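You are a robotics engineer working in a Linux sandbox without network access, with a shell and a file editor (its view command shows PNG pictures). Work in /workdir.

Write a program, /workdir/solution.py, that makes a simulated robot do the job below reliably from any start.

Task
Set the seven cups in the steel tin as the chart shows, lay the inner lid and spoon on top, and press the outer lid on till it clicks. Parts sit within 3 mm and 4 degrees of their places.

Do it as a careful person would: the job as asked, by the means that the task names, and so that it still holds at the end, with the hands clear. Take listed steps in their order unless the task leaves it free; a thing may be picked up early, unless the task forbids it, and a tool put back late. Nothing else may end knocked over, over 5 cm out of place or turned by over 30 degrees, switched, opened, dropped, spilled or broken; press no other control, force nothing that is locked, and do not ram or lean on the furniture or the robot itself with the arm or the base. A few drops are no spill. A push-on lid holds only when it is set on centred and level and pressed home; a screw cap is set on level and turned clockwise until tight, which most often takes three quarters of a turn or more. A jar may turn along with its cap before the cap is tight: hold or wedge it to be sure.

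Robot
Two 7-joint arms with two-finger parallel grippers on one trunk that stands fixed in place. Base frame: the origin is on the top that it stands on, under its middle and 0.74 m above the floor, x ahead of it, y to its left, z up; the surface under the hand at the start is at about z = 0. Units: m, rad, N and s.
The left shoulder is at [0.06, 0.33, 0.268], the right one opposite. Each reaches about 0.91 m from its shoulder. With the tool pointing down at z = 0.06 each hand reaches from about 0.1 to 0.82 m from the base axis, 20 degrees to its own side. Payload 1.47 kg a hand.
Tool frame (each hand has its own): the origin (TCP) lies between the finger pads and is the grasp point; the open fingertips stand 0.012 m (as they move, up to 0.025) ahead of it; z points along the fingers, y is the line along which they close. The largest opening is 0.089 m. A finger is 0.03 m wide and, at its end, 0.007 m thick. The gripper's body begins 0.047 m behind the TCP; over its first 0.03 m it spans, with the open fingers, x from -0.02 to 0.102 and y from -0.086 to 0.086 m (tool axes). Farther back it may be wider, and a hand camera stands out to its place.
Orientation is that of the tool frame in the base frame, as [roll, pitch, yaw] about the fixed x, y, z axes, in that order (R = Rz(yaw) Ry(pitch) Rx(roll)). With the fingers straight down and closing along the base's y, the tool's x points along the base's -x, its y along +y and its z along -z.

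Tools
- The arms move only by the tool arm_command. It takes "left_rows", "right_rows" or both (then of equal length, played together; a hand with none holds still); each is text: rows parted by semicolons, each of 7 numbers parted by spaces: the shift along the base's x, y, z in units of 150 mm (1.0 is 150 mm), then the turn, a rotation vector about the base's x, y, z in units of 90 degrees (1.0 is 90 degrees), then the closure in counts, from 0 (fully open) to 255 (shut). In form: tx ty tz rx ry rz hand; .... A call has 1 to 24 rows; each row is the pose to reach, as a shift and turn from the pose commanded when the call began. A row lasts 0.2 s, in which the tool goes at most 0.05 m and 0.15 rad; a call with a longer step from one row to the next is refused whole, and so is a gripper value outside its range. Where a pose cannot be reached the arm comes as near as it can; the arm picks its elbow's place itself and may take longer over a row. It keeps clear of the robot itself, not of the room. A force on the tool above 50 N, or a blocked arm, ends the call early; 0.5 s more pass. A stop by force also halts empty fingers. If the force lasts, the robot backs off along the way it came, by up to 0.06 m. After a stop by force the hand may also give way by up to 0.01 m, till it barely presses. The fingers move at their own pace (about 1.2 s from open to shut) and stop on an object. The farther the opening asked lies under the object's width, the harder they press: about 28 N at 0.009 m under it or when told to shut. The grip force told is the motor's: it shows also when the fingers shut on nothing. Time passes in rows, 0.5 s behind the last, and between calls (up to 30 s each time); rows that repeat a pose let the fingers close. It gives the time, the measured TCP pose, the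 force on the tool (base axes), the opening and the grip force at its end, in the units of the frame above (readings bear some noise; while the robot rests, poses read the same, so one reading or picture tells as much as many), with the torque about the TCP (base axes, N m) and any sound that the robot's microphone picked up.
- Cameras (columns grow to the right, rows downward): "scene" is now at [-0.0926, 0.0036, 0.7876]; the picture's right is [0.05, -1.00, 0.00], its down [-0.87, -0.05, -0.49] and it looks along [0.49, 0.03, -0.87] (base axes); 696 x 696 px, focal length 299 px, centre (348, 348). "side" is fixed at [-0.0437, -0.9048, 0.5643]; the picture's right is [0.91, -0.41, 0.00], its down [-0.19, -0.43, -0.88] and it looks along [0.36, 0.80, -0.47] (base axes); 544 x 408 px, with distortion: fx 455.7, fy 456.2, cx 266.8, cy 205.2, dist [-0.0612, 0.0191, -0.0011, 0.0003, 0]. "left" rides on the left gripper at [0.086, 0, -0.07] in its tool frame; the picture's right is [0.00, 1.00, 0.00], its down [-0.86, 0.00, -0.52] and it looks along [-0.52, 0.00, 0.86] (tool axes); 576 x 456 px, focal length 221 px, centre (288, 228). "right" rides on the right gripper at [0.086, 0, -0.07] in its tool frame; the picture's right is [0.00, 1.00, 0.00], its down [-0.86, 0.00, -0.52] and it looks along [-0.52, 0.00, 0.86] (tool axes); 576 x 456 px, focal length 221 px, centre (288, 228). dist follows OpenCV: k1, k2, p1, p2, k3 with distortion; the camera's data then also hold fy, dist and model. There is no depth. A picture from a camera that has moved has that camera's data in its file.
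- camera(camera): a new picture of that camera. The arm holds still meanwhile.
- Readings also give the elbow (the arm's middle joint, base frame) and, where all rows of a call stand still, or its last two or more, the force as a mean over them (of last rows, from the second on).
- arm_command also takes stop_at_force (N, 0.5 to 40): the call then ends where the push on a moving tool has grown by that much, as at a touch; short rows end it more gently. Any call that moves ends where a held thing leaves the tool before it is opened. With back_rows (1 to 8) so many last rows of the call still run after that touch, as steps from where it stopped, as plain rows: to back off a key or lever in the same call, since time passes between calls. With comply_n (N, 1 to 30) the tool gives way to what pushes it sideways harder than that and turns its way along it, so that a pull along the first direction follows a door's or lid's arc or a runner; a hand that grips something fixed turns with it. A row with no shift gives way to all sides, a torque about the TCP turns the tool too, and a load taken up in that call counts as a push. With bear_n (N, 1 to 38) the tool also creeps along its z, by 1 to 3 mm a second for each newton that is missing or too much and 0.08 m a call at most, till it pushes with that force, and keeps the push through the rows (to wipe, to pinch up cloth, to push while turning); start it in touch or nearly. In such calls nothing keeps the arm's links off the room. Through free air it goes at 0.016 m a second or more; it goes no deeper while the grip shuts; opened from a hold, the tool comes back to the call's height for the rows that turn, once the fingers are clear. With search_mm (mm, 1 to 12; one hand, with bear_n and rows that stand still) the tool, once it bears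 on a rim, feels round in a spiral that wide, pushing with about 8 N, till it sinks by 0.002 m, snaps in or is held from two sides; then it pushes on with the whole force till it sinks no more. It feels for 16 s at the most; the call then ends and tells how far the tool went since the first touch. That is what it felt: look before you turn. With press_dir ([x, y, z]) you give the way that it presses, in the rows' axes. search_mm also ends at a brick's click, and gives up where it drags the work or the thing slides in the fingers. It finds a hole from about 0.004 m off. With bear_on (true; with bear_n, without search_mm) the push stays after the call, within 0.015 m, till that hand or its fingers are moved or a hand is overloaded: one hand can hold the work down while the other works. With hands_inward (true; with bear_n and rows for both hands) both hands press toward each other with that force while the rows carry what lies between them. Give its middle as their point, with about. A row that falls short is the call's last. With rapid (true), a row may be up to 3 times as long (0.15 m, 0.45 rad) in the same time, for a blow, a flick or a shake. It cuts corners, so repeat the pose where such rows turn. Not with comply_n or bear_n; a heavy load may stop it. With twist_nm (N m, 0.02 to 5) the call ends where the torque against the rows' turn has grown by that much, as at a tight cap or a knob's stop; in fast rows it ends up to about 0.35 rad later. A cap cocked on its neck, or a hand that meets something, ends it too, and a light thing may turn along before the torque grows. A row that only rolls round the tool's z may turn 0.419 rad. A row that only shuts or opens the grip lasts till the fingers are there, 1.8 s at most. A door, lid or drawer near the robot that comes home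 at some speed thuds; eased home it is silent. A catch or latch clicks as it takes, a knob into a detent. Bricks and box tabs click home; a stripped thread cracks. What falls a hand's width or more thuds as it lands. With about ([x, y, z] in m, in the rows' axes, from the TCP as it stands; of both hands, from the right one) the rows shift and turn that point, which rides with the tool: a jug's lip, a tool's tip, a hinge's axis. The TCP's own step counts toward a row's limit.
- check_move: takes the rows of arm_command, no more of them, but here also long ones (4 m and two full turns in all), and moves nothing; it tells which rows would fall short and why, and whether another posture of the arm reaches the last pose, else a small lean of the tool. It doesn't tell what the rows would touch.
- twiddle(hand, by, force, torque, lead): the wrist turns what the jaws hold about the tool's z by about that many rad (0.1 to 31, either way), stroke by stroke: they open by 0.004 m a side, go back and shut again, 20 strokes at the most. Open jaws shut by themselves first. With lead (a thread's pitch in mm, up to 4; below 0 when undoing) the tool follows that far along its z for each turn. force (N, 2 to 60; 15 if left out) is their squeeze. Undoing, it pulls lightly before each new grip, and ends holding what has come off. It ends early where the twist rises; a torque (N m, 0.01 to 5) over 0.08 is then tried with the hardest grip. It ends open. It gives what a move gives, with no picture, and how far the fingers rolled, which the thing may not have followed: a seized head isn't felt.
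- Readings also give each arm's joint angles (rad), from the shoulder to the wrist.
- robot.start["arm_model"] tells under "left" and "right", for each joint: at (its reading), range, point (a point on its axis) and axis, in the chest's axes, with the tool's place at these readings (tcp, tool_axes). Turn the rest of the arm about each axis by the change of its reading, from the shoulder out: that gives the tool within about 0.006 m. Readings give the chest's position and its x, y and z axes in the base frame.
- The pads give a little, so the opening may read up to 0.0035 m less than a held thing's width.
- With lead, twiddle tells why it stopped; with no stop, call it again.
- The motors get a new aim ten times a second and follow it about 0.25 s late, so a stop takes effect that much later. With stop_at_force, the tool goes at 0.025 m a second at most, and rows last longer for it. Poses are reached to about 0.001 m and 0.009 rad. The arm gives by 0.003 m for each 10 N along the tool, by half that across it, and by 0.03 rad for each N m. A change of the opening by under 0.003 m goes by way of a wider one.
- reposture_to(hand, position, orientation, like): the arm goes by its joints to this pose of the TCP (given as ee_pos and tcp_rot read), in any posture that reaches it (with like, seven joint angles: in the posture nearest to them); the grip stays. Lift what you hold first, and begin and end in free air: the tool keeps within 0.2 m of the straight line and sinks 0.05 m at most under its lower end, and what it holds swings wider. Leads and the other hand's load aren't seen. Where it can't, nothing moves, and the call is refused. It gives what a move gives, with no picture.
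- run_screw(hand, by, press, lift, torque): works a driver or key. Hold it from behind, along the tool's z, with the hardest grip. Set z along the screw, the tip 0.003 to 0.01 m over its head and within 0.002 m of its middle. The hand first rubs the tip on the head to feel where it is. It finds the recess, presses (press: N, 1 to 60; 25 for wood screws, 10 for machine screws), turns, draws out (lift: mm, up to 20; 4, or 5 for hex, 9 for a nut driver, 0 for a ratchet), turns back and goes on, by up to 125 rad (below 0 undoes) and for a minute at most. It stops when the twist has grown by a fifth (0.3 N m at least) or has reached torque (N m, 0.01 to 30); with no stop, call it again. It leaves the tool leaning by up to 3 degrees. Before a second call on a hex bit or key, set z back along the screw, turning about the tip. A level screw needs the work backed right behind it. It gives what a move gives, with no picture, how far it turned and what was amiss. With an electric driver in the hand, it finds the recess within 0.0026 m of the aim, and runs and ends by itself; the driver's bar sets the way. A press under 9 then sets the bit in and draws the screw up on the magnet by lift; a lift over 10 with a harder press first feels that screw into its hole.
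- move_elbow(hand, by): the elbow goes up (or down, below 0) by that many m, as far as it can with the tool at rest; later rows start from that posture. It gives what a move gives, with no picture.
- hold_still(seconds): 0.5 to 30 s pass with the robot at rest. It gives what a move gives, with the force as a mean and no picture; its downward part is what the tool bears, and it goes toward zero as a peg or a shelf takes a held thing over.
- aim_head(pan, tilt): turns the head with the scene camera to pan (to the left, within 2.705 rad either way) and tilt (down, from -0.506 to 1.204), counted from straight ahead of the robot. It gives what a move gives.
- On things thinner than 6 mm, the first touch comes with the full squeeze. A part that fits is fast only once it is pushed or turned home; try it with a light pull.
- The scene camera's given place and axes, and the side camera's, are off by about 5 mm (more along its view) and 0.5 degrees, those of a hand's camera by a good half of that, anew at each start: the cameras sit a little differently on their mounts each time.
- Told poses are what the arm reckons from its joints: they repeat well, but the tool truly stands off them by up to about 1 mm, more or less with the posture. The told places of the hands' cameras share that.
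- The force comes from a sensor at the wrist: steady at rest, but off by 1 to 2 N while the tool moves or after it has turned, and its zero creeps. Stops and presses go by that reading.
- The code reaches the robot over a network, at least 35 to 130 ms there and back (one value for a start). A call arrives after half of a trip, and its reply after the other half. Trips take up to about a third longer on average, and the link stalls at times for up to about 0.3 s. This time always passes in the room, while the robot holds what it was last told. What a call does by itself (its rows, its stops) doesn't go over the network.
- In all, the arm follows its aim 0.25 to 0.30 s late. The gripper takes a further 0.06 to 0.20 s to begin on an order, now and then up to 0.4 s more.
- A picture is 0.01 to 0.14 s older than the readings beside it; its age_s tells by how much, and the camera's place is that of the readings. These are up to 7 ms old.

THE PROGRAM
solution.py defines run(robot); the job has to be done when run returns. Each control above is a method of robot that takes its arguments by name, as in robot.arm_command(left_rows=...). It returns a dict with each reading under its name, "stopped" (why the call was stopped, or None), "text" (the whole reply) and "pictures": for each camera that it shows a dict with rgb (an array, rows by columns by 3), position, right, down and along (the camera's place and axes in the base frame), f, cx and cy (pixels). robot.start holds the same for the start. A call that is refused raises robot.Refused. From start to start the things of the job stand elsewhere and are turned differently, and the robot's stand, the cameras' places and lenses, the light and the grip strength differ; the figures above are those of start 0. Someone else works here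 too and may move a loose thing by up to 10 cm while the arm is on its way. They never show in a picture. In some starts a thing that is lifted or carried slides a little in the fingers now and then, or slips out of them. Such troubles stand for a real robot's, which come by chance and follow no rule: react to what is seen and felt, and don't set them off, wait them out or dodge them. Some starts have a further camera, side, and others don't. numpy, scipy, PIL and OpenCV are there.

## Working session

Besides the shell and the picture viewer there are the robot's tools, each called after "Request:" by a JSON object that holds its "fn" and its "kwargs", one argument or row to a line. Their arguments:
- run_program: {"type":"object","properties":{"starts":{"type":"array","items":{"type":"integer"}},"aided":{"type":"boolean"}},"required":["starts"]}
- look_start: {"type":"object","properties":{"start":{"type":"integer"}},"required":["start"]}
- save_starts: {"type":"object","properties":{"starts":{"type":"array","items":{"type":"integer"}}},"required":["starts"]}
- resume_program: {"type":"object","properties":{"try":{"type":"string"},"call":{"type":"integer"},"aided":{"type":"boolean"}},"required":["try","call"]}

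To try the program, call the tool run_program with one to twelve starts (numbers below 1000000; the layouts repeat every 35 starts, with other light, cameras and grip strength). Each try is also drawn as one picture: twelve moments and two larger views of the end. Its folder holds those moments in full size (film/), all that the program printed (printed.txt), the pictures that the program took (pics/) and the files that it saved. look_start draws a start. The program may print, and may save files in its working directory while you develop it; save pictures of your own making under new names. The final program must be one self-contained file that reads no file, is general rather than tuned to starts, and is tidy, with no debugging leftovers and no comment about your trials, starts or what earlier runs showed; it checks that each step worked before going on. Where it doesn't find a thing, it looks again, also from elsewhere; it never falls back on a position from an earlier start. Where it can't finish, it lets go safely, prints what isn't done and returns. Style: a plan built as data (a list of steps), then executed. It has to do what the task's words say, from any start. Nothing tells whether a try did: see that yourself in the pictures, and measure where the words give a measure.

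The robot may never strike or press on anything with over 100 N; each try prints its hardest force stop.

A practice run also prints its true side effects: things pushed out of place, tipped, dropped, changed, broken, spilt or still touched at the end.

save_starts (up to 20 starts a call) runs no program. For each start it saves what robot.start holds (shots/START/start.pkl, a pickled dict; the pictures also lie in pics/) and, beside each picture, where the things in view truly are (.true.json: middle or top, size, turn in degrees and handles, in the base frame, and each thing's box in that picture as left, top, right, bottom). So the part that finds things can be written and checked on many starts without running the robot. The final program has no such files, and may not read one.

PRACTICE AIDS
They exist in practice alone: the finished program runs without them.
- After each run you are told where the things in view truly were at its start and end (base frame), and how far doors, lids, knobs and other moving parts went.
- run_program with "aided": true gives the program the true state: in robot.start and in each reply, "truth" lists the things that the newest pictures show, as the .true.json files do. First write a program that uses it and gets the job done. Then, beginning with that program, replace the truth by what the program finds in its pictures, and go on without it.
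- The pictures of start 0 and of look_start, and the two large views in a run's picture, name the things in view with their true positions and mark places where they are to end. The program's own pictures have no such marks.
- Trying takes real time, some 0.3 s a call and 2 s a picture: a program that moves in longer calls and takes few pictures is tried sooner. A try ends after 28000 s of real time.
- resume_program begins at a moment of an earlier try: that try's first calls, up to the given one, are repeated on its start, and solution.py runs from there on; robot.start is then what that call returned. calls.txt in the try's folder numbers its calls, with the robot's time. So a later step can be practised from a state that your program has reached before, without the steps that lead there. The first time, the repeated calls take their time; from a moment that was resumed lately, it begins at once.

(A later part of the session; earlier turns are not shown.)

```bash
cd /workdir; mkdir -p dev view; cat > dev/truth.py <<'E'
import json,glob,pickle
def truth(i):
    T={}
    for f in glob.glob(f'/workdir/shots/{i}/pics/*.true.json'):
        for t in json.load(open(f))['things']:
            T.setdefault(t['name'],t)
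    return T
def start(i): return pickle.load(open(f'/workdir/shots/{i}/start.pkl','rb'))
E
cd dev; python3 -c "
from truth import *
for i in range(35):
    T=truth(i); s=start(i)
    print(i,list(s['pictures']),s['left_ee_pos'],s['right_ee_pos'],s['head pan, tilt'],s['chest position'],s['chest axes'][0], s['pictures']['scene']['f'],s['pictures']['left']['f'],s['pictures']['left']['rgb'].shape)
    print('    '+' | '.join(f\"{n.replace(' cup','').replace('steel spice ','')[:6]} {t['centre'][0]:.2f},{t['centre'][1]:.2f}\" + (f\" y{t['yaw']:.0f}\" if 'cup' not in n else '') for n,t in T.items()))
    print('    ',[(n[:5],t['size'],t['foot_top_z']) for n,t in T.items() if n in ('steel spice tin','salt cup','inner lid','outer lid','brass spoon')])
"
```

```text
0 ['scene', 'right', 'left', 'side'] [0.3854, 0.069, 0.3346] [0.4088, -0.3428, 0.2769] [0.054, 1.061] [-0.0, -0.0, 0.268] [1.0, 0.0004, 0.0] 299.0 221.4 (456, 576, 3)
    tin 0.21,-0.06 y-94 | turmer 0.38,-0.37 | chili 0.27,-0.46 | corian 0.39,-0.12 | mustar 0.40,-0.28 | cardam 0.25,-0.28 | cumin 0.39,-0.48 | salt 0.13,-0.22 | inner  0.41,0.45 y-62 | brass  0.40,0.15 y-80 | outer  0.23,0.21 y-88 | spice  0.60,-0.32 y-85 | leafle 0.61,0.06 y-90
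     [('steel', [0.185, 0.185, 0.063], [0.0, 0.063]), ('salt ', [0.057, 0.057, 0.036], [0.0, 0.036]), ('inner', [0.175, 0.175, 0.019], [0.0, 0.019]), ('brass', [0.072, 0.027, 0.013], [0.0, 0.013]), ('outer', [0.194, 0.194, 0.035], [0.0, 0.035])]
1 ['scene', 'right', 'left', 'side'] [0.3866, 0.0648, 0.3007] [0.3756, -0.2703, 0.3578] [0.017, 1.138] [0.0001, -0.0, 0.2681] [1.0, 0.0004, 0.0] 278.8 221.4 (456, 576, 3)
    tin 0.38,-0.07 y91 | turmer 0.27,-0.26 | chili 0.17,-0.20 | corian 0.23,-0.43 | mustar 0.37,-0.25 | cardam 0.14,-0.06 | cumin 0.34,-0.42 | salt 0.08,-0.19 | inner  0.35,0.44 y-173 | brass  0.44,0.14 y164 | outer  0.25,0.18 y-116 | leafle 0.61,0.06 y-88 | spice  0.60,-0.35 y-87
     [('steel', [0.185, 0.185, 0.063], [0.0, 0.063]), ('salt ', [0.057, 0.057, 0.036], [0.0, 0.036]), ('inner', [0.175, 0.175, 0.019], [0.0, 0.019]), ('brass', [0.072, 0.027, 0.013], [0.0, 0.013]), ('outer', [0.194, 0.194, 0.035], [0.0, 0.035])]
2 ['scene', 'right', 'left', 'side'] [0.4617, -0.0263, 0.3038] [0.2035, -0.7038, 0.2586] [-0.223, 0.991] [-0.0, -0.0001, 0.2681] [1.0, 0.0, 0.0] 294.2 221.4 (456, 576, 3)
    tin 0.28,-0.16 y-98 | turmer 0.35,-0.45 | chili 0.25,-0.34 | corian 0.05,-0.44 | mustar 0.23,-0.60 | cardam 0.43,-0.34 | cumin 0.43,-0.20 | salt 0.43,-0.57 | inner  0.34,0.34 y-87 | brass  0.46,-0.10 y-125 | outer  0.33,0.08 y-97 | leafle 0.61,-0.06 y-90 | orange 0.28,-1.08 y-90
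     [('steel', [0.185, 0.185, 0.063], [0.0, 0.063]), ('salt ', [0.057, 0.057, 0.036], [0.0, 0.036]), ('inner', [0.175, 0.175, 0.019], [0.0, 0.019]), ('brass', [0.072, 0.027, 0.013], [0.0, 0.013]), ('outer', [0.194, 0.194, 0.035], [0.0, 0.035])]
3 ['scene', 'right', 'left', 'side'] [0.4345, 0.4524, 0.2936] [0.4599, -0.0514, 0.3484] [0.272, 1.133] [0.0001, -0.0001, 0.2679] [1.0, 0.0004, 0.0] 262.1 221.4 (456, 576, 3)
    tin 0.29,0.13 y-4 | turmer 0.36,-0.21 | chili 0.24,-0.37 | corian 0.15,-0.23 | mustar 0.30,-0.09 | cardam 0.17,-0.08 | cumin 0.42,-0.04 | salt 0.40,-0.34 | inner  0.27,0.60 y-22 | brass  0.44,0.21 y-60 | outer  0.28,0.34 y-89 | steelw 0.63,0.59 y-88 | spice  0.61,-0.17 y-90 | leafle 0.60,0.22 y-87
     [('steel', [0.185, 0.185, 0.063], [0.0, 0.063]), ('salt ', [0.057, 0.057, 0.036], [0.0, 0.036]), ('inner', [0.175, 0.175, 0.019], [0.0, 0.019]), ('brass', [0.072, 0.027, 0.013], [0.0, 0.013]), ('outer', [0.194, 0.194, 0.035], [0.0, 0.035])]
4 ['scene', 'right', 'left', 'side'] [0.4873, 0.3859, 0.2772] [0.3804, -0.0937, 0.3553] [0.213, 1.127] [-0.0001, -0.0, 0.268] [1.0, 0.0, 0.0] 321.6 221.4 (456, 576, 3)
    tin 0.28,0.05 y-82 | turmer 0.12,-0.14 | chili 0.36,-0.40 | corian 0.40,-0.14 | mustar 0.19,-0.26 | cardam 0.23,-0.12 | cumin 0.45,0.10 | salt 0.27,-0.31 | inner  0.36,0.55 y55 | brass  0.39,0.28 y-38 | outer  0.23,0.30 y-91 | steelw 0.63,0.55 y-88 | leafle 0.61,0.14 y-89 | spice  0.61,-0.23 y-90
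     [('steel', [0.185, 0.185, 0.063], [0.0, 0.063]), ('salt ', [0.057, 0.057, 0.036], [0.0, 0.036]), ('inner', [0.175, 0.175, 0.019], [0.0, 0.019]), ('brass', [0.072, 0.027, 0.013], [0.0, 0.013]), ('outer', [0.194, 0.194, 0.035], [0.0, 0.035])]
5 ['scene', 'right', 'left', 'side'] [0.3652, 0.1413, 0.3065] [0.3342, -0.2033, 0.3546] [0.148, 1.138] [-0.0001, -0.0001, 0.2681] [1.0, 0.0004, 0.0] 312.8 221.4 (456, 576, 3)
    tin 0.20,-0.03 y-172 | turmer 0.34,-0.43 | chili 0.41,-0.34 | corian 0.31,-0.24 | mustar 0.22,-0.31 | cardam 0.37,-0.06 | cumin 0.41,-0.23 | salt 0.14,-0.18 | inner  0.24,0.49 y-8 | brass  0.40,0.05 y37 | outer  0.31,0.23 y-64 | leafle 0.62,0.16 y-90 | spice  0.62,-0.24 y-90
     [('steel', [0.185, 0.185, 0.063], [0.0, 0.063]), ('salt ', [0.057, 0.057, 0.036], [0.0, 0.036]), ('inner', [0.175, 0.175, 0.019], [0.0, 0.019]), ('brass', [0.072, 0.027, 0.013], [0.0, 0.013]), ('outer', [0.194, 0.194, 0.035], [0.0, 0.035])]
6 ['scene', 'right', 'left', 'side'] [0.4886, -0.0494, 0.2264] [0.0682, -0.7303, 0.2582] [-0.251, 1.101] [0.0, -0.0001, 0.2681] [1.0, 0.0, 0.0] 282.2 221.4 (456, 576, 3)
    tin 0.28,-0.25 y-95 | turmer 0.32,-0.41 | chili 0.43,-0.68 | corian 0.17,-0.41 | mustar 0.33,-0.51 | cardam 0.14,-0.53 | cumin 0.45,-0.43 | salt 0.22,-0.60 | inner  0.33,0.24 y-29 | brass  0.43,-0.17 y-116 | outer  0.22,-0.02 y-86 | leafle 0.62,-0.14 y-90 | steelw 0.63,0.24 y-88
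     [('steel', [0.185, 0.185, 0.063], [0.0, 0.063]), ('salt ', [0.057, 0.057, 0.036], [0.0, 0.036]), ('inner', [0.175, 0.175, 0.019], [0.0, 0.019]), ('brass', [0.072, 0.027, 0.013], [0.0, 0.013]), ('outer', [0.194, 0.194, 0.035], [0.0, 0.035])]
7 ['scene', 'right', 'left', 'side'] [0.4589, 0.0609, 0.3426] [0.3676, -0.2809, 0.3201] [-0.01, 1.133] [-0.0001, -0.0001, 0.2679] [1.0, 0.0004, 0.0] 262.2 221.4 (456, 576, 3)
    tin 0.26,-0.03 y-92 | turmer 0.35,-0.31 | chili 0.41,-0.47 | corian 0.13,-0.19 | mustar 0.30,-0.48 | cardam 0.19,-0.40 | cumin 0.39,-0.22 | salt 0.31,-0.40 | inner  0.36,0.44 y87 | brass  0.43,0.06 y30 | outer  0.25,0.22 y-82 | leafle 0.60,0.07 y-92 | spice  0.61,-0.32 y-90
     [('steel', [0.185, 0.185, 0.063], [0.0, 0.063]), ('salt ', [0.057, 0.057, 0.036], [0.0, 0.036]), ('inner', [0.175, 0.175, 0.019], [0.0, 0.019]), ('brass', [0.072, 0.027, 0.013], [0.0, 0.013]), ('outer', [0.194, 0.194, 0.035], [0.0, 0.035])]
8 ['scene', 'right', 'left', 'side'] [0.3881, -0.0471, 0.3142] [0.4241, -0.4795, 0.2461] [-0.152, 1.108] [0.0, 0.0001, 0.268] [1.0, 0.0004, 0.0] 306.9 221.4 (456, 576, 3)
    tin 0.28,-0.13 y-87 | turmer 0.30,-0.52 | chili 0.18,-0.42 | corian 0.49,-0.31 | mustar 0.43,-0.49 | cardam 0.08,-0.21 | cumin 0.36,-0.40 | salt 0.27,-0.30 | inner  0.36,0.32 y89 | brass  0.41,-0.11 y-75 | outer  0.27,0.10 y5 | spice  0.59,-0.51 y-87 | leafle 0.58,-0.02 y-86
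     [('steel', [0.185, 0.185, 0.063], [0.0, 0.063]), ('salt ', [0.057, 0.057, 0.036], [0.0, 0.036]), ('inner', [0.175, 0.175, 0.019], [0.0, 0.019]), ('brass', [0.072, 0.027, 0.013], [0.0, 0.013]), ('outer', [0.194, 0.194, 0.035], [0.0, 0.035])]
9 ['scene', 'right', 'left', 'side'] [0.4435, 0.1324, 0.266] [0.3524, -0.1704, 0.3334] [0.07, 1.182] [-0.0001, -0.0001, 0.2678] [1.0, 0.0, 0.0] 263.0 221.4 (456, 576, 3)
    tin 0.21,0.01 y21 | turmer 0.38,-0.49 | chili 0.23,-0.41 | corian 0.06,-0.22 | mustar 0.26,-0.17 | cardam 0.20,-0.30 | cumin 0.35,-0.34 | salt 0.40,-0.17 | inner  0.27,0.48 y-3 | brass  0.41,0.14 y-1 | outer  0.24,0.24 y-90 | leafle 0.56,0.12 y-90 | spice  0.55,-0.29 y-91 | steelw 0.58,0.49 y-88
     [('steel', [0.185, 0.185, 0.063], [0.0, 0.063]), ('salt ', [0.057, 0.057, 0.036], [0.0, 0.036]), ('inner', [0.175, 0.175, 0.019], [0.0, 0.019]), ('brass', [0.072, 0.027, 0.013], [0.0, 0.013]), ('outer', [0.194, 0.194, 0.035], [0.0, 0.035])]
10 ['scene', 'right', 'left', 'side'] [0.4612, 0.0408, 0.3485] [0.378, -0.2652, 0.3039] [-0.002, 1.11] [0.0, 0.0, 0.2678] [1.0, 0.0004, 0.0] 338.3 221.4 (456, 576, 3)
    tin 0.30,-0.02 y-85 | turmer 0.41,-0.34 | chili 0.21,-0.48 | corian 0.22,-0.26 | mustar 0.37,-0.50 | cardam 0.31,-0.21 | cumin 0.42,-0.23 | salt 0.28,-0.39 | inner  0.37,0.46 y89 | brass  0.45,0.04 y140 | outer  0.26,0.21 y-106 | leafle 0.61,0.07 y-89 | spice  0.61,-0.33 y-90
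     [('steel', [0.185, 0.185, 0.063], [0.0, 0.063]), ('salt ', [0.057, 0.057, 0.036], [0.0, 0.036]), ('inner', [0.175, 0.175, 0.019], [0.0, 0.019]), ('brass', [0.072, 0.027, 0.013], [0.0, 0.013]), ('outer', [0.194, 0.194, 0.035], [0.0, 0.035])]
11 ['scene', 'right', 'left', 'side'] [0.4062, 0.2225, 0.2552] [0.384, -0.0787, 0.3255] [0.03, 1.119] [-0.0001, -0.0, 0.268] [1.0, 0.0, 0.0] 314.6 221.4 (456, 576, 3)
    tin 0.28,0.01 y-88 | turmer 0.43,-0.26 | chili 0.18,-0.31 | corian 0.13,-0.16 | mustar 0.45,-0.01 | cardam 0.27,-0.24 | cumin 0.38,-0.17 | salt 0.20,-0.44 | inner  0.35,0.50 y-179 | brass  0.45,0.35 y170 | outer  0.22,0.23 y-179 | leafle 0.61,0.09 y-91 | spice  0.61,-0.28 y-90 | steelw 0.63,0.49 y-88
     [('steel', [0.185, 0.185, 0.063], [0.0, 0.063]), ('salt ', [0.057, 0.057, 0.036], [0.0, 0.036]), ('inner', [0.175, 0.175, 0.019], [0.0, 0.019]), ('brass', [0.072, 0.027, 0.013], [0.0, 0.013]), ('outer', [0.194, 0.194, 0.035], [0.0, 0.035])]
12 ['scene', 'right', 'left', 'side'] [0.4389, 0.3819, 0.2874] [0.4625, -0.018, 0.3463] [0.244, 1.145] [0.0001, -0.0001, 0.268] [1.0, 0.0, 0.0] 275.3 221.4 (456, 576, 3)
    tin 0.29,0.09 y-87 | turmer 0.42,-0.33 | chili 0.44,-0.02 | corian 0.15,-0.07 | mustar 0.26,-0.09 | cardam 0.10,-0.19 | cumin 0.41,-0.18 | salt 0.31,-0.19 | inner  0.34,0.55 y53 | brass  0.39,0.27 y-98 | outer  0.25,0.30 y180 | leafle 0.60,0.21 y-89 | steelw 0.63,0.55 y-88 | spice  0.61,-0.22 y-90
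     [('steel', [0.185, 0.185, 0.063], [0.0, 0.063]), ('salt ', [0.057, 0.057, 0.036], [0.0, 0.036]), ('inner', [0.175, 0.175, 0.019], [0.0, 0.019]), ('brass', [0.072, 0.027, 0.013], [0.0, 0.013]), ('outer', [0.194, 0.194, 0.035], [0.0, 0.035])]
13 ['scene', 'right', 'left', 'side'] [0.44, 0.1428, 0.2895] [0.4028, -0.2273, 0.2811] [0.065, 1.157] [0.0001, -0.0001, 0.2681] [1.0, 0.0004, 0.0] 333.7 221.4 (456, 576, 3)
    tin 0.30,-0.04 y-90 | turmer 0.45,-0.35 | chili 0.28,-0.43 | corian 0.09,-0.12 | mustar 0.27,-0.20 | cardam 0.25,-0.32 | cumin 0.07,-0.21 | salt 0.36,-0.33 | inner  0.37,0.44 y140 | brass  0.45,-0.15 y4 | outer  0.34,0.19 y-82 | leafle 0.61,0.10 y-89 | spice  0.61,-0.32 y-91 | steelw 0.63,0.45 y-88
     [('steel', [0.185, 0.185, 0.063], [0.0, 0.063]), ('salt ', [0.057, 0.057, 0.036], [0.0, 0.036]), ('inner', [0.175, 0.175, 0.019], [0.0, 0.019]), ('brass', [0.072, 0.027, 0.013], [0.0, 0.013]), ('outer', [0.194, 0.194, 0.035], [0.0, 0.035])]
14 ['scene', 'right', 'left', 'side'] [0.3865, -0.0626, 0.3408] [0.0683, -0.7303, 0.3016] [-0.325, 1.115] [-0.0001, -0.0, 0.268] [1.0, 0.0, 0.0] 336.7 221.4 (456, 576, 3)
    tin 0.30,-0.26 y-89 | turmer 0.34,-0.67 | chili 0.16,-0.47 | corian 0.12,-0.58 | mustar 0.35,-0.53 | cardam 0.45,-0.40 | cumin 0.46,-0.27 | salt 0.45,-0.53 | inner  0.34,0.24 y50 | brass  0.39,0.01 y100 | outer  0.24,-0.01 y-91 | leafle 0.61,-0.14 y-90
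     [('steel', [0.185, 0.185, 0.063], [0.0, 0.063]), ('salt ', [0.057, 0.057, 0.036], [0.0, 0.036]), ('inner', [0.175, 0.175, 0.019], [0.0, 0.019]), ('brass', [0.072, 0.027, 0.013], [0.0, 0.013]), ('outer', [0.194, 0.194, 0.035], [0.0, 0.035])]
15 ['scene', 'right', 'left', 'side'] [0.4216, 0.2943, 0.2705] [0.3788, -0.0991, 0.2985] [0.23, 1.164] [-0.0001, 0.0, 0.2679] [1.0, 0.0004, 0.0] 315.0 221.4 (456, 576, 3)
    tin 0.23,0.04 y-24 | turmer 0.38,-0.27 | chili 0.33,-0.17 | corian 0.06,-0.23 | mustar 0.40,-0.37 | cardam 0.41,-0.07 | cumin 0.15,-0.16 | salt 0.30,-0.31 | inner  0.26,0.53 y-142 | brass  0.39,0.19 y-93 | outer  0.25,0.29 y-90 | leafle 0.54,0.21 y-91 | spice  0.56,-0.23 y-90 | steelw 0.58,0.55 y-88
     [('steel', [0.185, 0.185, 0.063], [0.0, 0.063]), ('salt ', [0.057, 0.057, 0.036], [0.0, 0.036]), ('inner', [0.175, 0.175, 0.019], [0.0, 0.019]), ('brass', [0.072, 0.027, 0.013], [0.0, 0.013]), ('outer', [0.194, 0.194, 0.035], [0.0, 0.035])]
16 ['scene', 'right', 'left', 'side'] [0.3523, 0.3004, 0.3353] [0.3778, -0.1059, 0.329] [0.147, 1.127] [-0.0001, 0.0002, 0.268] [1.0, 0.0, 0.0] 326.4 221.4 (456, 576, 3)
    tin 0.27,0.07 y-89 | turmer 0.14,-0.23 | chili 0.29,-0.41 | corian 0.27,-0.10 | mustar 0.17,-0.10 | cardam 0.36,-0.16 | cumin 0.43,-0.06 | salt 0.40,-0.39 | inner  0.39,0.55 y93 | brass  0.44,0.12 y-131 | outer  0.27,0.32 y-73 | spice  0.60,-0.23 y-92 | leafle 0.60,0.16 y-89 | steelw 0.63,0.55 y-88
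     [('steel', [0.185, 0.185, 0.063], [0.0, 0.063]), ('salt ', [0.057, 0.057, 0.036], [0.0, 0.036]), ('inner', [0.175, 0.175, 0.019], [0.0, 0.019]), ('brass', [0.072, 0.027, 0.013], [0.0, 0.013]), ('outer', [0.194, 0.194, 0.035], [0.0, 0.035])]
17 ['scene', 'right', 'left', 'side'] [0.4197, 0.4519, 0.3264] [0.5356, 0.0005, 0.2705] [0.311, 1.114] [-0.0002, 0.0001, 0.2681] [1.0, 0.0, 0.0] 295.7 221.4 (456, 576, 3)
    tin 0.27,0.14 y-94 | turmer 0.32,-0.29 | chili 0.44,-0.25 | corian 0.33,-0.07 | mustar 0.15,-0.02 | cardam 0.44,0.05 | cumin 0.45,-0.08 | salt 0.13,-0.16 | inner  0.39,0.61 y74 | brass  0.44,0.30 y-114 | outer  0.28,0.37 y-102 | spice  0.61,-0.12 y-90 | leafle 0.61,0.24 y-90 | steelw 0.63,0.65 y-88
     [('steel', [0.185, 0.185, 0.063], [0.0, 0.063]), ('salt ', [0.057, 0.057, 0.036], [0.0, 0.036]), ('inner', [0.175, 0.175, 0.019], [0.0, 0.019]), ('brass', [0.072, 0.027, 0.013], [0.0, 0.013]), ('outer', [0.194, 0.194, 0.035], [0.0, 0.035])]
18 ['scene', 'right', 'left', 'side'] [0.3617, 0.2889, 0.3493] [0.3896, -0.0407, 0.3091] [0.223, 1.201] [0.0001, -0.0001, 0.2682] [1.0, 0.0, 0.0] 313.3 221.4 (456, 576, 3)
    tin 0.27,0.16 y172 | turmer 0.35,-0.36 | chili 0.36,-0.25 | corian 0.36,-0.12 | mustar 0.20,-0.31 | cardam 0.14,-0.16 | cumin 0.35,-0.03 | salt 0.12,-0.06 | inner  0.32,0.66 y-38 | brass  0.44,0.30 y-6 | outer  0.28,0.41 y-95 | spice  0.61,-0.15 y-90 | leafle 0.61,0.27 y-90
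     [('steel', [0.185, 0.185, 0.063], [0.0, 0.063]), ('salt ', [0.057, 0.057, 0.036], [0.0, 0.036]), ('inner', [0.175, 0.175, 0.019], [0.0, 0.019]), ('brass', [0.072, 0.027, 0.013], [0.0, 0.013]), ('outer', [0.194, 0.194, 0.035], [0.0, 0.035])]
19 ['scene', 'right', 'left', 'side'] [0.3327, 0.373, 0.3505] [0.462, -0.0214, 0.2468] [0.162, 1.134] [-0.0, 0.0001, 0.268] [1.0, 0.0, 0.0] 304.2 221.4 (456, 576, 3)
    tin 0.33,0.12 y-136 | turmer 0.15,-0.11 | chili 0.02,0.18 | corian 0.29,-0.05 | mustar 0.15,0.03 | cardam -0.03,-0.23 | cumin 0.10,-0.21 | salt 0.02,-0.12 | inner  0.75,0.40 y46 | brass  0.56,0.15 y57 | outer  0.47,0.34 y-102 | leafle 0.61,-0.03 y-133 | spice  0.31,-0.35 y-134
     [('steel', [0.185, 0.185, 0.063], [0.0, 0.063]), ('salt ', [0.057, 0.057, 0.036], [0.0, 0.036]), ('inner', [0.175, 0.175, 0.019], [0.0, 0.019]), ('brass', [0.072, 0.027, 0.013], [0.0, 0.013]), ('outer', [0.194, 0.194, 0.035], [0.0, 0.035])]
20 ['scene', 'right', 'left', 'side'] [0.4262, 0.1802, 0.3043] [0.437, -0.1521, 0.249] [-0.042, 1.201] [0.0, -0.0003, 0.2679] [1.0, 0.0004, 0.0] 362.0 221.4 (456, 576, 3)
    tin 0.28,-0.04 y-91 | turmer 0.41,-0.28 | chili 0.31,-0.24 | corian 0.07,-0.12 | mustar 0.19,-0.26 | cardam 0.33,-0.53 | cumin 0.44,-0.10 | salt 0.30,-0.36 | inner  0.38,0.43 y146 | brass  0.46,0.06 y-99 | outer  0.26,0.18 y6 | spice  0.61,-0.33 y-90 | leafle 0.61,0.04 y-91 | steelw 0.63,0.45 y-88
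     [('steel', [0.185, 0.185, 0.063], [0.0, 0.063]), ('salt ', [0.057, 0.057, 0.036], [0.0, 0.036]), ('inner', [0.175, 0.175, 0.019], [0.0, 0.019]), ('brass', [0.072, 0.027, 0.013], [0.0, 0.013]), ('outer', [0.194, 0.194, 0.035], [0.0, 0.035])]
21 ['scene', 'right', 'left', 'side'] [0.4614, 0.0371, 0.2503] [0.379, -0.2647, 0.3531] [-0.012, 1.166] [0.0001, -0.0, 0.268] [1.0, 0.0004, 0.0] 357.9 221.4 (456, 576, 3)
    tin 0.21,-0.07 y2 | turmer 0.43,-0.19 | chili 0.29,-0.47 | corian 0.26,-0.22 | mustar 0.35,-0.23 | cardam 0.30,-0.35 | cumin 0.16,-0.24 | salt 0.18,-0.37 | inner  0.37,0.41 y-174 | brass  0.41,-0.10 y-141 | outer  0.22,0.17 y-78 | leafle 0.60,0.06 y-91 | spice  0.56,-0.41 y-101
     [('steel', [0.185, 0.185, 0.063], [0.0, 0.063]), ('salt ', [0.057, 0.057, 0.036], [0.0, 0.036]), ('inner', [0.175, 0.175, 0.019], [0.0, 0.019]), ('brass', [0.072, 0.027, 0.013], [0.0, 0.013]), ('outer', [0.194, 0.194, 0.035], [0.0, 0.035])]
22 ['scene', 'right', 'left', 'side'] [0.4544, 0.0875, 0.2741] [0.3751, -0.2708, 0.2978] [-0.026, 1.11] [0.0, 0.0, 0.268] [1.0, 0.0004, 0.0] 345.2 221.4 (456, 576, 3)
    tin 0.22,-0.12 y-93 | turmer 0.31,-0.38 | chili 0.41,-0.14 | corian 0.39,0.01 | mustar 0.18,-0.31 | cardam 0.35,-0.49 | cumin 0.38,-0.24 | salt 0.18,-0.48 | inner  0.25,0.37 y-101 | brass  0.38,0.17 y34 | outer  0.21,0.13 y-86 | leafle 0.57,0.01 y-90 | spice  0.53,-0.40 y-90 | steelw 0.58,0.40 y-88
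     [('steel', [0.185, 0.185, 0.063], [0.0, 0.063]), ('salt ', [0.057, 0.057, 0.036], [0.0, 0.036]), ('inner', [0.175, 0.175, 0.019], [0.0, 0.019]), ('brass', [0.072, 0.027, 0.013], [0.0, 0.013]), ('outer', [0.194, 0.194, 0.035], [0.0, 0.035])]
23 ['scene', 'right', 'left', 'side'] [0.4844, 0.3364, 0.2491] [0.3851, -0.0708, 0.3098] [0.3, 1.159] [0.0, -0.0001, 0.268] [1.0, 0.0, 0.0] 277.7 221.4 (456, 576, 3)
    tin 0.29,0.05 y-90 | turmer 0.10,-0.16 | chili 0.36,-0.22 | corian 0.22,-0.13 | mustar 0.33,-0.13 | cardam 0.44,-0.34 | cumin 0.45,0.02 | salt 0.27,-0.25 | inner  0.22,0.54 y-161 | brass  0.42,0.37 y-38 | outer  0.24,0.29 y-14 | leafle 0.61,0.16 y-89 | steelw 0.63,0.55 y-88 | spice  0.61,-0.29 y-90
     [('steel', [0.185, 0.185, 0.063], [0.0, 0.063]), ('salt ', [0.057, 0.057, 0.036], [0.0, 0.036]), ('inner', [0.175, 0.175, 0.019], [0.0, 0.019]), ('brass', [0.072, 0.027, 0.013], [0.0, 0.013]), ('outer', [0.194, 0.194, 0.035], [0.0, 0.035])]
24 ['scene', 'right', 'left', 'side'] [0.4515, 0.1012, 0.2686] [0.3963, -0.2386, 0.3202] [0.035, 0.983] [0.0001, -0.0001, 0.2678] [1.0, 0.0004, 0.0] 296.9 221.4 (456, 576, 3)
    tin 0.24,-0.07 y115 | turmer 0.34,-0.47 | chili 0.20,-0.40 | corian 0.20,-0.27 | mustar 0.45,-0.02 | cardam 0.42,-0.25 | cumin 0.39,-0.36 | salt 0.29,-0.28 | inner  0.34,0.44 y-139 | brass  0.44,0.16 y5 | outer  0.29,0.19 y-178 | leafle 0.61,0.06 y-90 | spice  0.61,-0.33 y-91 | steelw 0.63,0.45 y-88
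     [('steel', [0.185, 0.185, 0.063], [0.0, 0.063]), ('salt ', [0.057, 0.057, 0.036], [0.0, 0.036]), ('inner', [0.175, 0.175, 0.019], [0.0, 0.019]), ('brass', [0.072, 0.027, 0.013], [0.0, 0.013]), ('outer', [0.194, 0.194, 0.035], [0.0, 0.035])]
25 ['scene', 'right', 'left', 'side'] [0.3809, 0.0915, 0.3513] [0.4118, -0.2112, 0.3041] [-0.009, 1.107] [-0.0, 0.0, 0.2681] [1.0, 0.0004, 0.0] 328.2 221.4 (456, 576, 3)
    tin 0.35,-0.09 y20 | turmer 0.39,-0.26 | chili 0.33,-0.36 | corian 0.18,-0.17 | mustar 0.14,-0.05 | cardam 0.12,-0.44 | cumin 0.18,-0.26 | salt 0.35,-0.47 | inner  0.31,0.42 y76 | brass  0.47,0.16 y-68 | outer  0.27,0.18 y-91 | spice  0.61,-0.33 y-90 | leafle 0.61,0.06 y-91
     [('steel', [0.185, 0.185, 0.063], [0.0, 0.063]), ('salt ', [0.057, 0.057, 0.036], [0.0, 0.036]), ('inner', [0.175, 0.175, 0.019], [0.0, 0.019]), ('brass', [0.072, 0.027, 0.013], [0.0, 0.013]), ('outer', [0.194, 0.194, 0.035], [0.0, 0.035])]
26 ['scene', 'right', 'left', 'side'] [0.4463, 0.1234, 0.2582] [0.4029, -0.2267, 0.2943] [0.038, 1.105] [0.0, 0.0001, 0.268] [1.0, 0.0004, 0.0] 264.4 221.4 (456, 576, 3)
    tin 0.23,-0.01 y6 | turmer 0.45,0.01 | chili 0.40,-0.14 | corian 0.45,-0.25 | mustar 0.23,-0.43 | cardam 0.23,-0.22 | cumin 0.33,-0.24 | salt 0.36,-0.47 | inner  0.40,0.49 y-95 | brass  0.45,0.27 y-92 | outer  0.26,0.24 y66 | leafle 0.60,0.12 y-94 | spice  0.60,-0.34 y-90
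     [('steel', [0.185, 0.185, 0.063], [0.0, 0.063]), ('salt ', [0.057, 0.057, 0.036], [0.0, 0.036]), ('inner', [0.175, 0.175, 0.019], [0.0, 0.019]), ('brass', [0.072, 0.027, 0.013], [0.0, 0.013]), ('outer', [0.194, 0.194, 0.035], [0.0, 0.035])]
27 ['scene', 'right', 'left', 'side'] [0.3278, 0.2134, 0.3538] [0.4975, -0.1068, 0.2755] [0.218, 1.098] [0.0001, 0.0002, 0.268] [1.0, 0.0004, 0.0] 298.6 221.4 (456, 576, 3)
    tin 0.24,0.07 y180 | turmer 0.42,-0.14 | chili 0.34,-0.26 | corian 0.16,-0.12 | mustar 0.44,-0.01 | cardam 0.22,-0.35 | cumin 0.45,-0.28 | salt 0.30,-0.15 | inner  0.32,0.54 y119 | brass  0.44,0.09 y159 | outer  0.34,0.28 y-83 | spice  0.61,-0.23 y-91 | leafle 0.61,0.15 y-90
     [('steel', [0.185, 0.185, 0.063], [0.0, 0.063]), ('salt ', [0.057, 0.057, 0.036], [0.0, 0.036]), ('inner', [0.175, 0.175, 0.019], [0.0, 0.019]), ('brass', [0.072, 0.027, 0.013], [0.0, 0.013]), ('outer', [0.194, 0.194, 0.035], [0.0, 0.035])]
28 ['scene', 'right', 'left', 'side'] [0.3842, -0.0739, 0.3228] [0.186, -0.7102, 0.2575] [-0.133, 1.127] [0.0001, 0.0, 0.2679] [1.0, 0.0, 0.0] 309.5 221.4 (456, 576, 3)
    tin 0.14,-0.15 y-89 | turmer 0.33,-0.22 | chili 0.42,-0.55 | corian 0.43,-0.45 | mustar 0.21,-0.30 | cardam 0.34,-0.32 | cumin 0.25,-0.41 | salt 0.23,-0.56 | inner  0.30,0.34 y-171 | brass  0.45,0.17 y88 | outer  0.21,0.09 y-64 | leafle 0.60,-0.03 y-86 | orange 0.28,-1.08 y-90
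     [('steel', [0.185, 0.185, 0.063], [0.0, 0.063]), ('salt ', [0.057, 0.057, 0.036], [0.0, 0.036]), ('inner', [0.175, 0.175, 0.019], [0.0, 0.019]), ('brass', [0.072, 0.027, 0.013], [0.0, 0.013]), ('outer', [0.194, 0.194, 0.035], [0.0, 0.035])]
29 ['scene', 'right', 'left', 'side'] [0.406, 0.3377, 0.2724] [0.4585, -0.0642, 0.2553] [0.255, 1.068] [0.0001, 0.0, 0.2679] [1.0, 0.0004, 0.0] 309.5 221.4 (456, 576, 3)
    tin 0.26,0.07 y-99 | turmer 0.22,-0.34 | chili 0.16,-0.12 | corian 0.31,-0.12 | mustar 0.44,-0.08 | cardam 0.13,-0.22 | cumin 0.42,-0.22 | salt 0.29,-0.23 | inner  0.40,0.58 y52 | brass  0.46,0.18 y80 | outer  0.27,0.33 y-79 | spice  0.61,-0.23 y-90 | leafle 0.61,0.17 y-89 | steelw 0.63,0.55 y-88
     [('steel', [0.185, 0.185, 0.063], [0.0, 0.063]), ('salt ', [0.057, 0.057, 0.036], [0.0, 0.036]), ('inner', [0.175, 0.175, 0.019], [0.0, 0.019]), ('brass', [0.072, 0.027, 0.013], [0.0, 0.013]), ('outer', [0.194, 0.194, 0.035], [0.0, 0.035])]
30 ['scene', 'right', 'left', 'side'] [0.4546, 0.0871, 0.2593] [0.3796, -0.2649, 0.2981] [0.033, 1.152] [-0.0, 0.0001, 0.268] [1.0, 0.0004, 0.0] 320.4 221.4 (456, 576, 3)
    tin 0.30,-0.03 y-88 | turmer 0.15,-0.45 | chili 0.26,-0.28 | corian 0.11,-0.08 | mustar 0.43,-0.22 | cardam 0.08,-0.20 | cumin 0.34,-0.40 | salt 0.46,-0.38 | inner  0.23,0.42 y-74 | brass  0.41,0.33 y90 | outer  0.31,0.18 y-89 | leafle 0.61,0.06 y-90 | spice  0.61,-0.34 y-90 | steelw 0.63,0.45 y-88
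     [('steel', [0.185, 0.185, 0.063], [0.0, 0.063]), ('salt ', [0.057, 0.057, 0.036], [0.0, 0.036]), ('inner', [0.175, 0.175, 0.019], [0.0, 0.019]), ('brass', [0.072, 0.027, 0.013], [0.0, 0.013]), ('outer', [0.194, 0.194, 0.035], [0.0, 0.035])]
31 ['scene', 'right', 'left', 'side'] [0.5044, -0.0108, 0.3096] [0.2384, -0.6887, 0.3537] [-0.079, 1.136] [0.0, -0.0, 0.2679] [1.0, 0.0, 0.0] 335.7 221.4 (456, 576, 3)
    tin 0.24,-0.09 y-91 | turmer 0.37,-0.39 | chili 0.37,-0.57 | corian 0.07,-0.18 | mustar 0.23,-0.25 | cardam 0.27,-0.37 | cumin 0.33,-0.24 | salt 0.18,-0.46 | inner  0.26,0.37 y95 | brass  0.41,0.29 y-175 | outer  0.26,0.14 y-88 | leafle 0.54,0.04 y-96 | spice  0.56,-0.37 y-91 | orange 0.23,-1.03 y-90
     [('steel', [0.185, 0.185, 0.063], [0.0, 0.063]), ('salt ', [0.057, 0.057, 0.036], [0.0, 0.036]), ('inner', [0.175, 0.175, 0.019], [0.0, 0.019]), ('brass', [0.072, 0.027, 0.013], [0.0, 0.013]), ('outer', [0.194, 0.194, 0.035], [0.0, 0.035])]
32 ['scene', 'right', 'left', 'side'] [0.4208, 0.4204, 0.2844] [0.4571, -0.0714, 0.2539] [0.183, 1.061] [-0.0001, -0.0, 0.268] [1.0, 0.0004, 0.0] 305.4 221.4 (456, 576, 3)
    tin 0.30,0.06 y-90 | turmer 0.44,-0.39 | chili 0.37,-0.25 | corian 0.24,-0.36 | mustar 0.14,0.12 | cardam 0.35,-0.15 | cumin 0.17,-0.20 | salt 0.12,-0.01 | inner  0.34,0.54 y23 | brass  0.44,0.04 y-108 | outer  0.31,0.27 y-87 | spice  0.61,-0.23 y-90 | leafle 0.60,0.14 y-90 | steelw 0.63,0.55 y-88
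     [('steel', [0.185, 0.185, 0.063], [0.0, 0.063]), ('salt ', [0.057, 0.057, 0.036], [0.0, 0.036]), ('inner', [0.175, 0.175, 0.019], [0.0, 0.019]), ('brass', [0.072, 0.027, 0.013], [0.0, 0.013]), ('outer', [0.194, 0.194, 0.035], [0.0, 0.035])]
33 ['scene', 'right', 'left', 'side'] [0.3705, 0.1268, 0.3053] [0.3473, -0.1814, 0.356] [0.143, 1.127] [-0.0, 0.0, 0.2678] [1.0, 0.0, 0.0] 300.0 221.4 (456, 576, 3)
    tin 0.25,0.01 y-90 | turmer 0.29,-0.36 | chili 0.39,-0.48 | corian 0.10,0.06 | mustar 0.06,-0.15 | cardam 0.20,-0.33 | cumin 0.36,-0.17 | salt 0.25,-0.20 | inner  0.27,0.50 y60 | brass  0.40,-0.08 y-20 | outer  0.25,0.24 y-80 | leafle 0.55,0.10 y-91 | spice  0.56,-0.28 y-93
     [('steel', [0.185, 0.185, 0.063], [0.0, 0.063]), ('salt ', [0.057, 0.057, 0.036], [0.0, 0.036]), ('inner', [0.175, 0.175, 0.019], [0.0, 0.019]), ('brass', [0.072, 0.027, 0.013], [0.0, 0.013]), ('outer', [0.194, 0.194, 0.035], [0.0, 0.035])]
34 ['scene', 'right', 'left', 'side'] [0.4594, -0.0533, 0.2276] [0.0796, -0.7299, 0.2763] [-0.187, 1.096] [-0.0001, -0.0001, 0.2679] [1.0, 0.0, 0.0] 273.1 221.4 (456, 576, 3)
    tin 0.28,-0.13 y174 | turmer 0.29,-0.47 | chili 0.41,-0.45 | corian 0.28,-0.32 | mustar 0.19,-0.61 | cardam 0.09,-0.48 | cumin 0.44,-0.21 | salt 0.19,-0.40 | inner  0.34,0.34 y129 | brass  0.42,-0.10 y90 | outer  0.24,0.10 y-94 | leafle 0.61,-0.03 y-90 | spice  0.60,-0.40 y-91
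     [('steel', [0.185, 0.185, 0.063], [0.0, 0.063]), ('salt ', [0.057, 0.057, 0.036], [0.0, 0.036]), ('inner', [0.175, 0.175, 0.019], [0.0, 0.019]), ('brass', [0.072, 0.027, 0.013], [0.0, 0.013]), ('outer', [0.194, 0.194, 0.035], [0.0, 0.035])]
```

```bash
cd /workdir; python3 -c "
import cv2,numpy as np
for k in range(3):
    ims=[]
    for i in range(k*12,min(35,k*12+12)):
        im=cv2.imread(f'shots/{i}/pics/000_scene.png')
        h,w=im.shape[:2]
        im=im[int(h*.2):int(h*.75),int(w*.15):int(w*.85)]
        im=cv2.resize(im,(500,392),interpolation=cv2.INTER_AREA)
        cv2.putText(im,str(i),(5,25),0,0.8,(0,255,255),2)
        ims.append(im)
    while len(ims)<12: ims.append(ims[0]*0)
    cv2.imwrite(f'view/scenes{k}.png',np.vstack([np.hstack(ims[j*4:j*4+4]) for j in range(3)]))
"
```

```text
(no output)
```

View /workdir/view/scenes0.png

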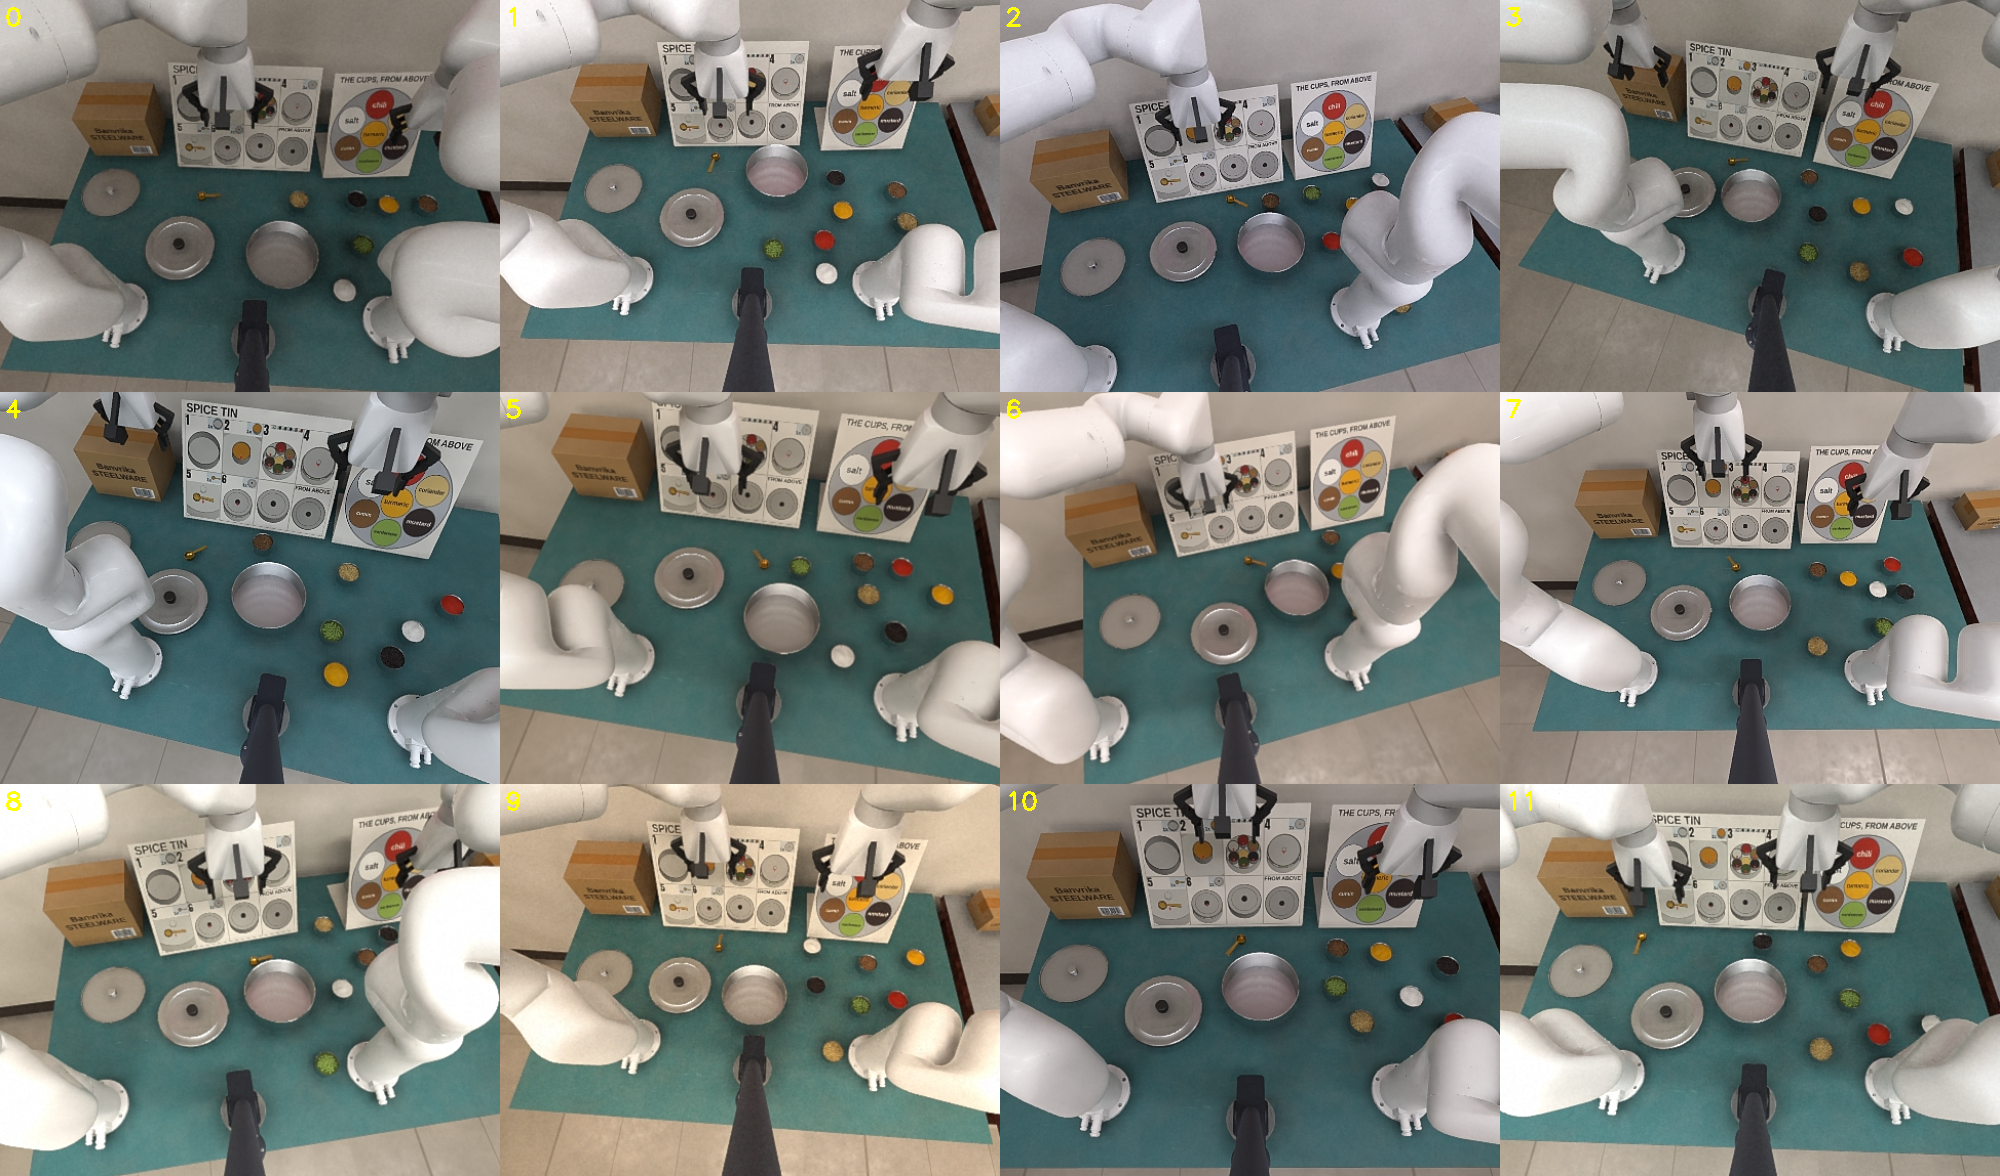

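View /workdir/view/scenes1.png

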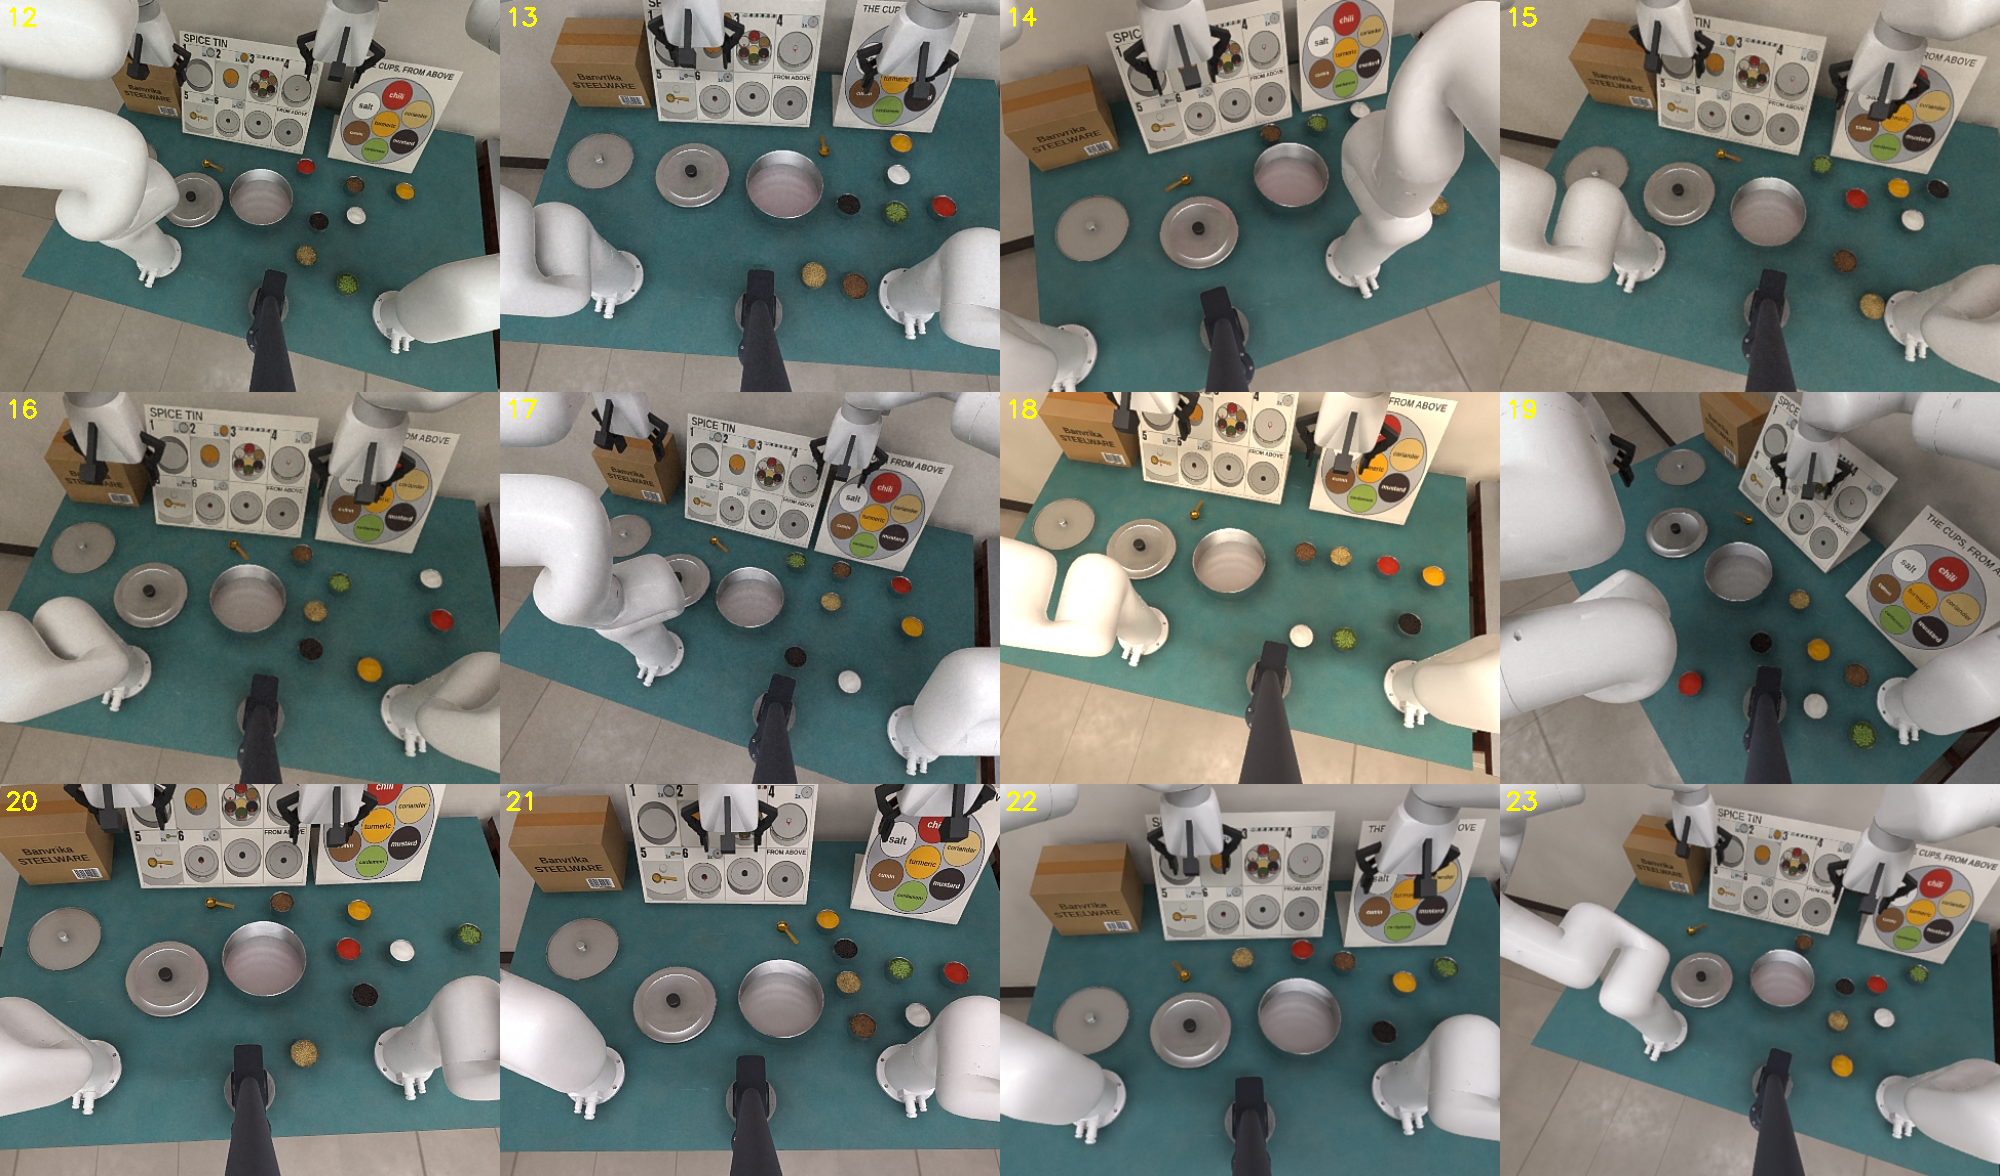

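Request:
{"fn": "look_start", "kwargs": {
  "start": 19
}}

```text
time_s: 0.0
left_ee_pos: [0.3327, 0.373, 0.3505]
left_tcp_rot: [-3.138, 0.002, -3.14]
left_wrist_force: [0.0, 0.0, 0.0]
left_wrist_torque: [0.0, 0.0, 0.0]
left_gripper_width: 0.0888
left_gripper_force: 0.0
left_joint angles: [-0.92, -0.81, 0.464, 2.262, 0.335, 1.628, 2.576]
left_elbow: [-0.0302, 0.1731, 0.504]
right_ee_pos: [0.462, -0.0214, 0.2468]
right_tcp_rot: [-3.141, 0.0, 3.138]
right_wrist_force: [0.0, 0.0, 0.0]
right_wrist_torque: [0.0, 0.0, 0.0]
right_gripper_width: 0.0888
right_gripper_force: 0.1
right_joint angles: [0.559, 0.112, 0.101, 1.854, -0.012, 1.178, -2.477]
right_elbow: [0.129, -0.281, 0.5528]
chest position: [-0.0, 0.0001, 0.268]
chest axes: [[1.0, 0.0, 0.0], [0.0, 1.0, 0.0], [0.0, 0.0, 1.0]]
head pan, tilt: [0.162, 1.134]
pictures: runs/003_start19/pics/000_scene.png, runs/003_start19/pics/000_right.png, runs/003_start19/pics/000_left.png, runs/003_start19/pics/000_side.png
```

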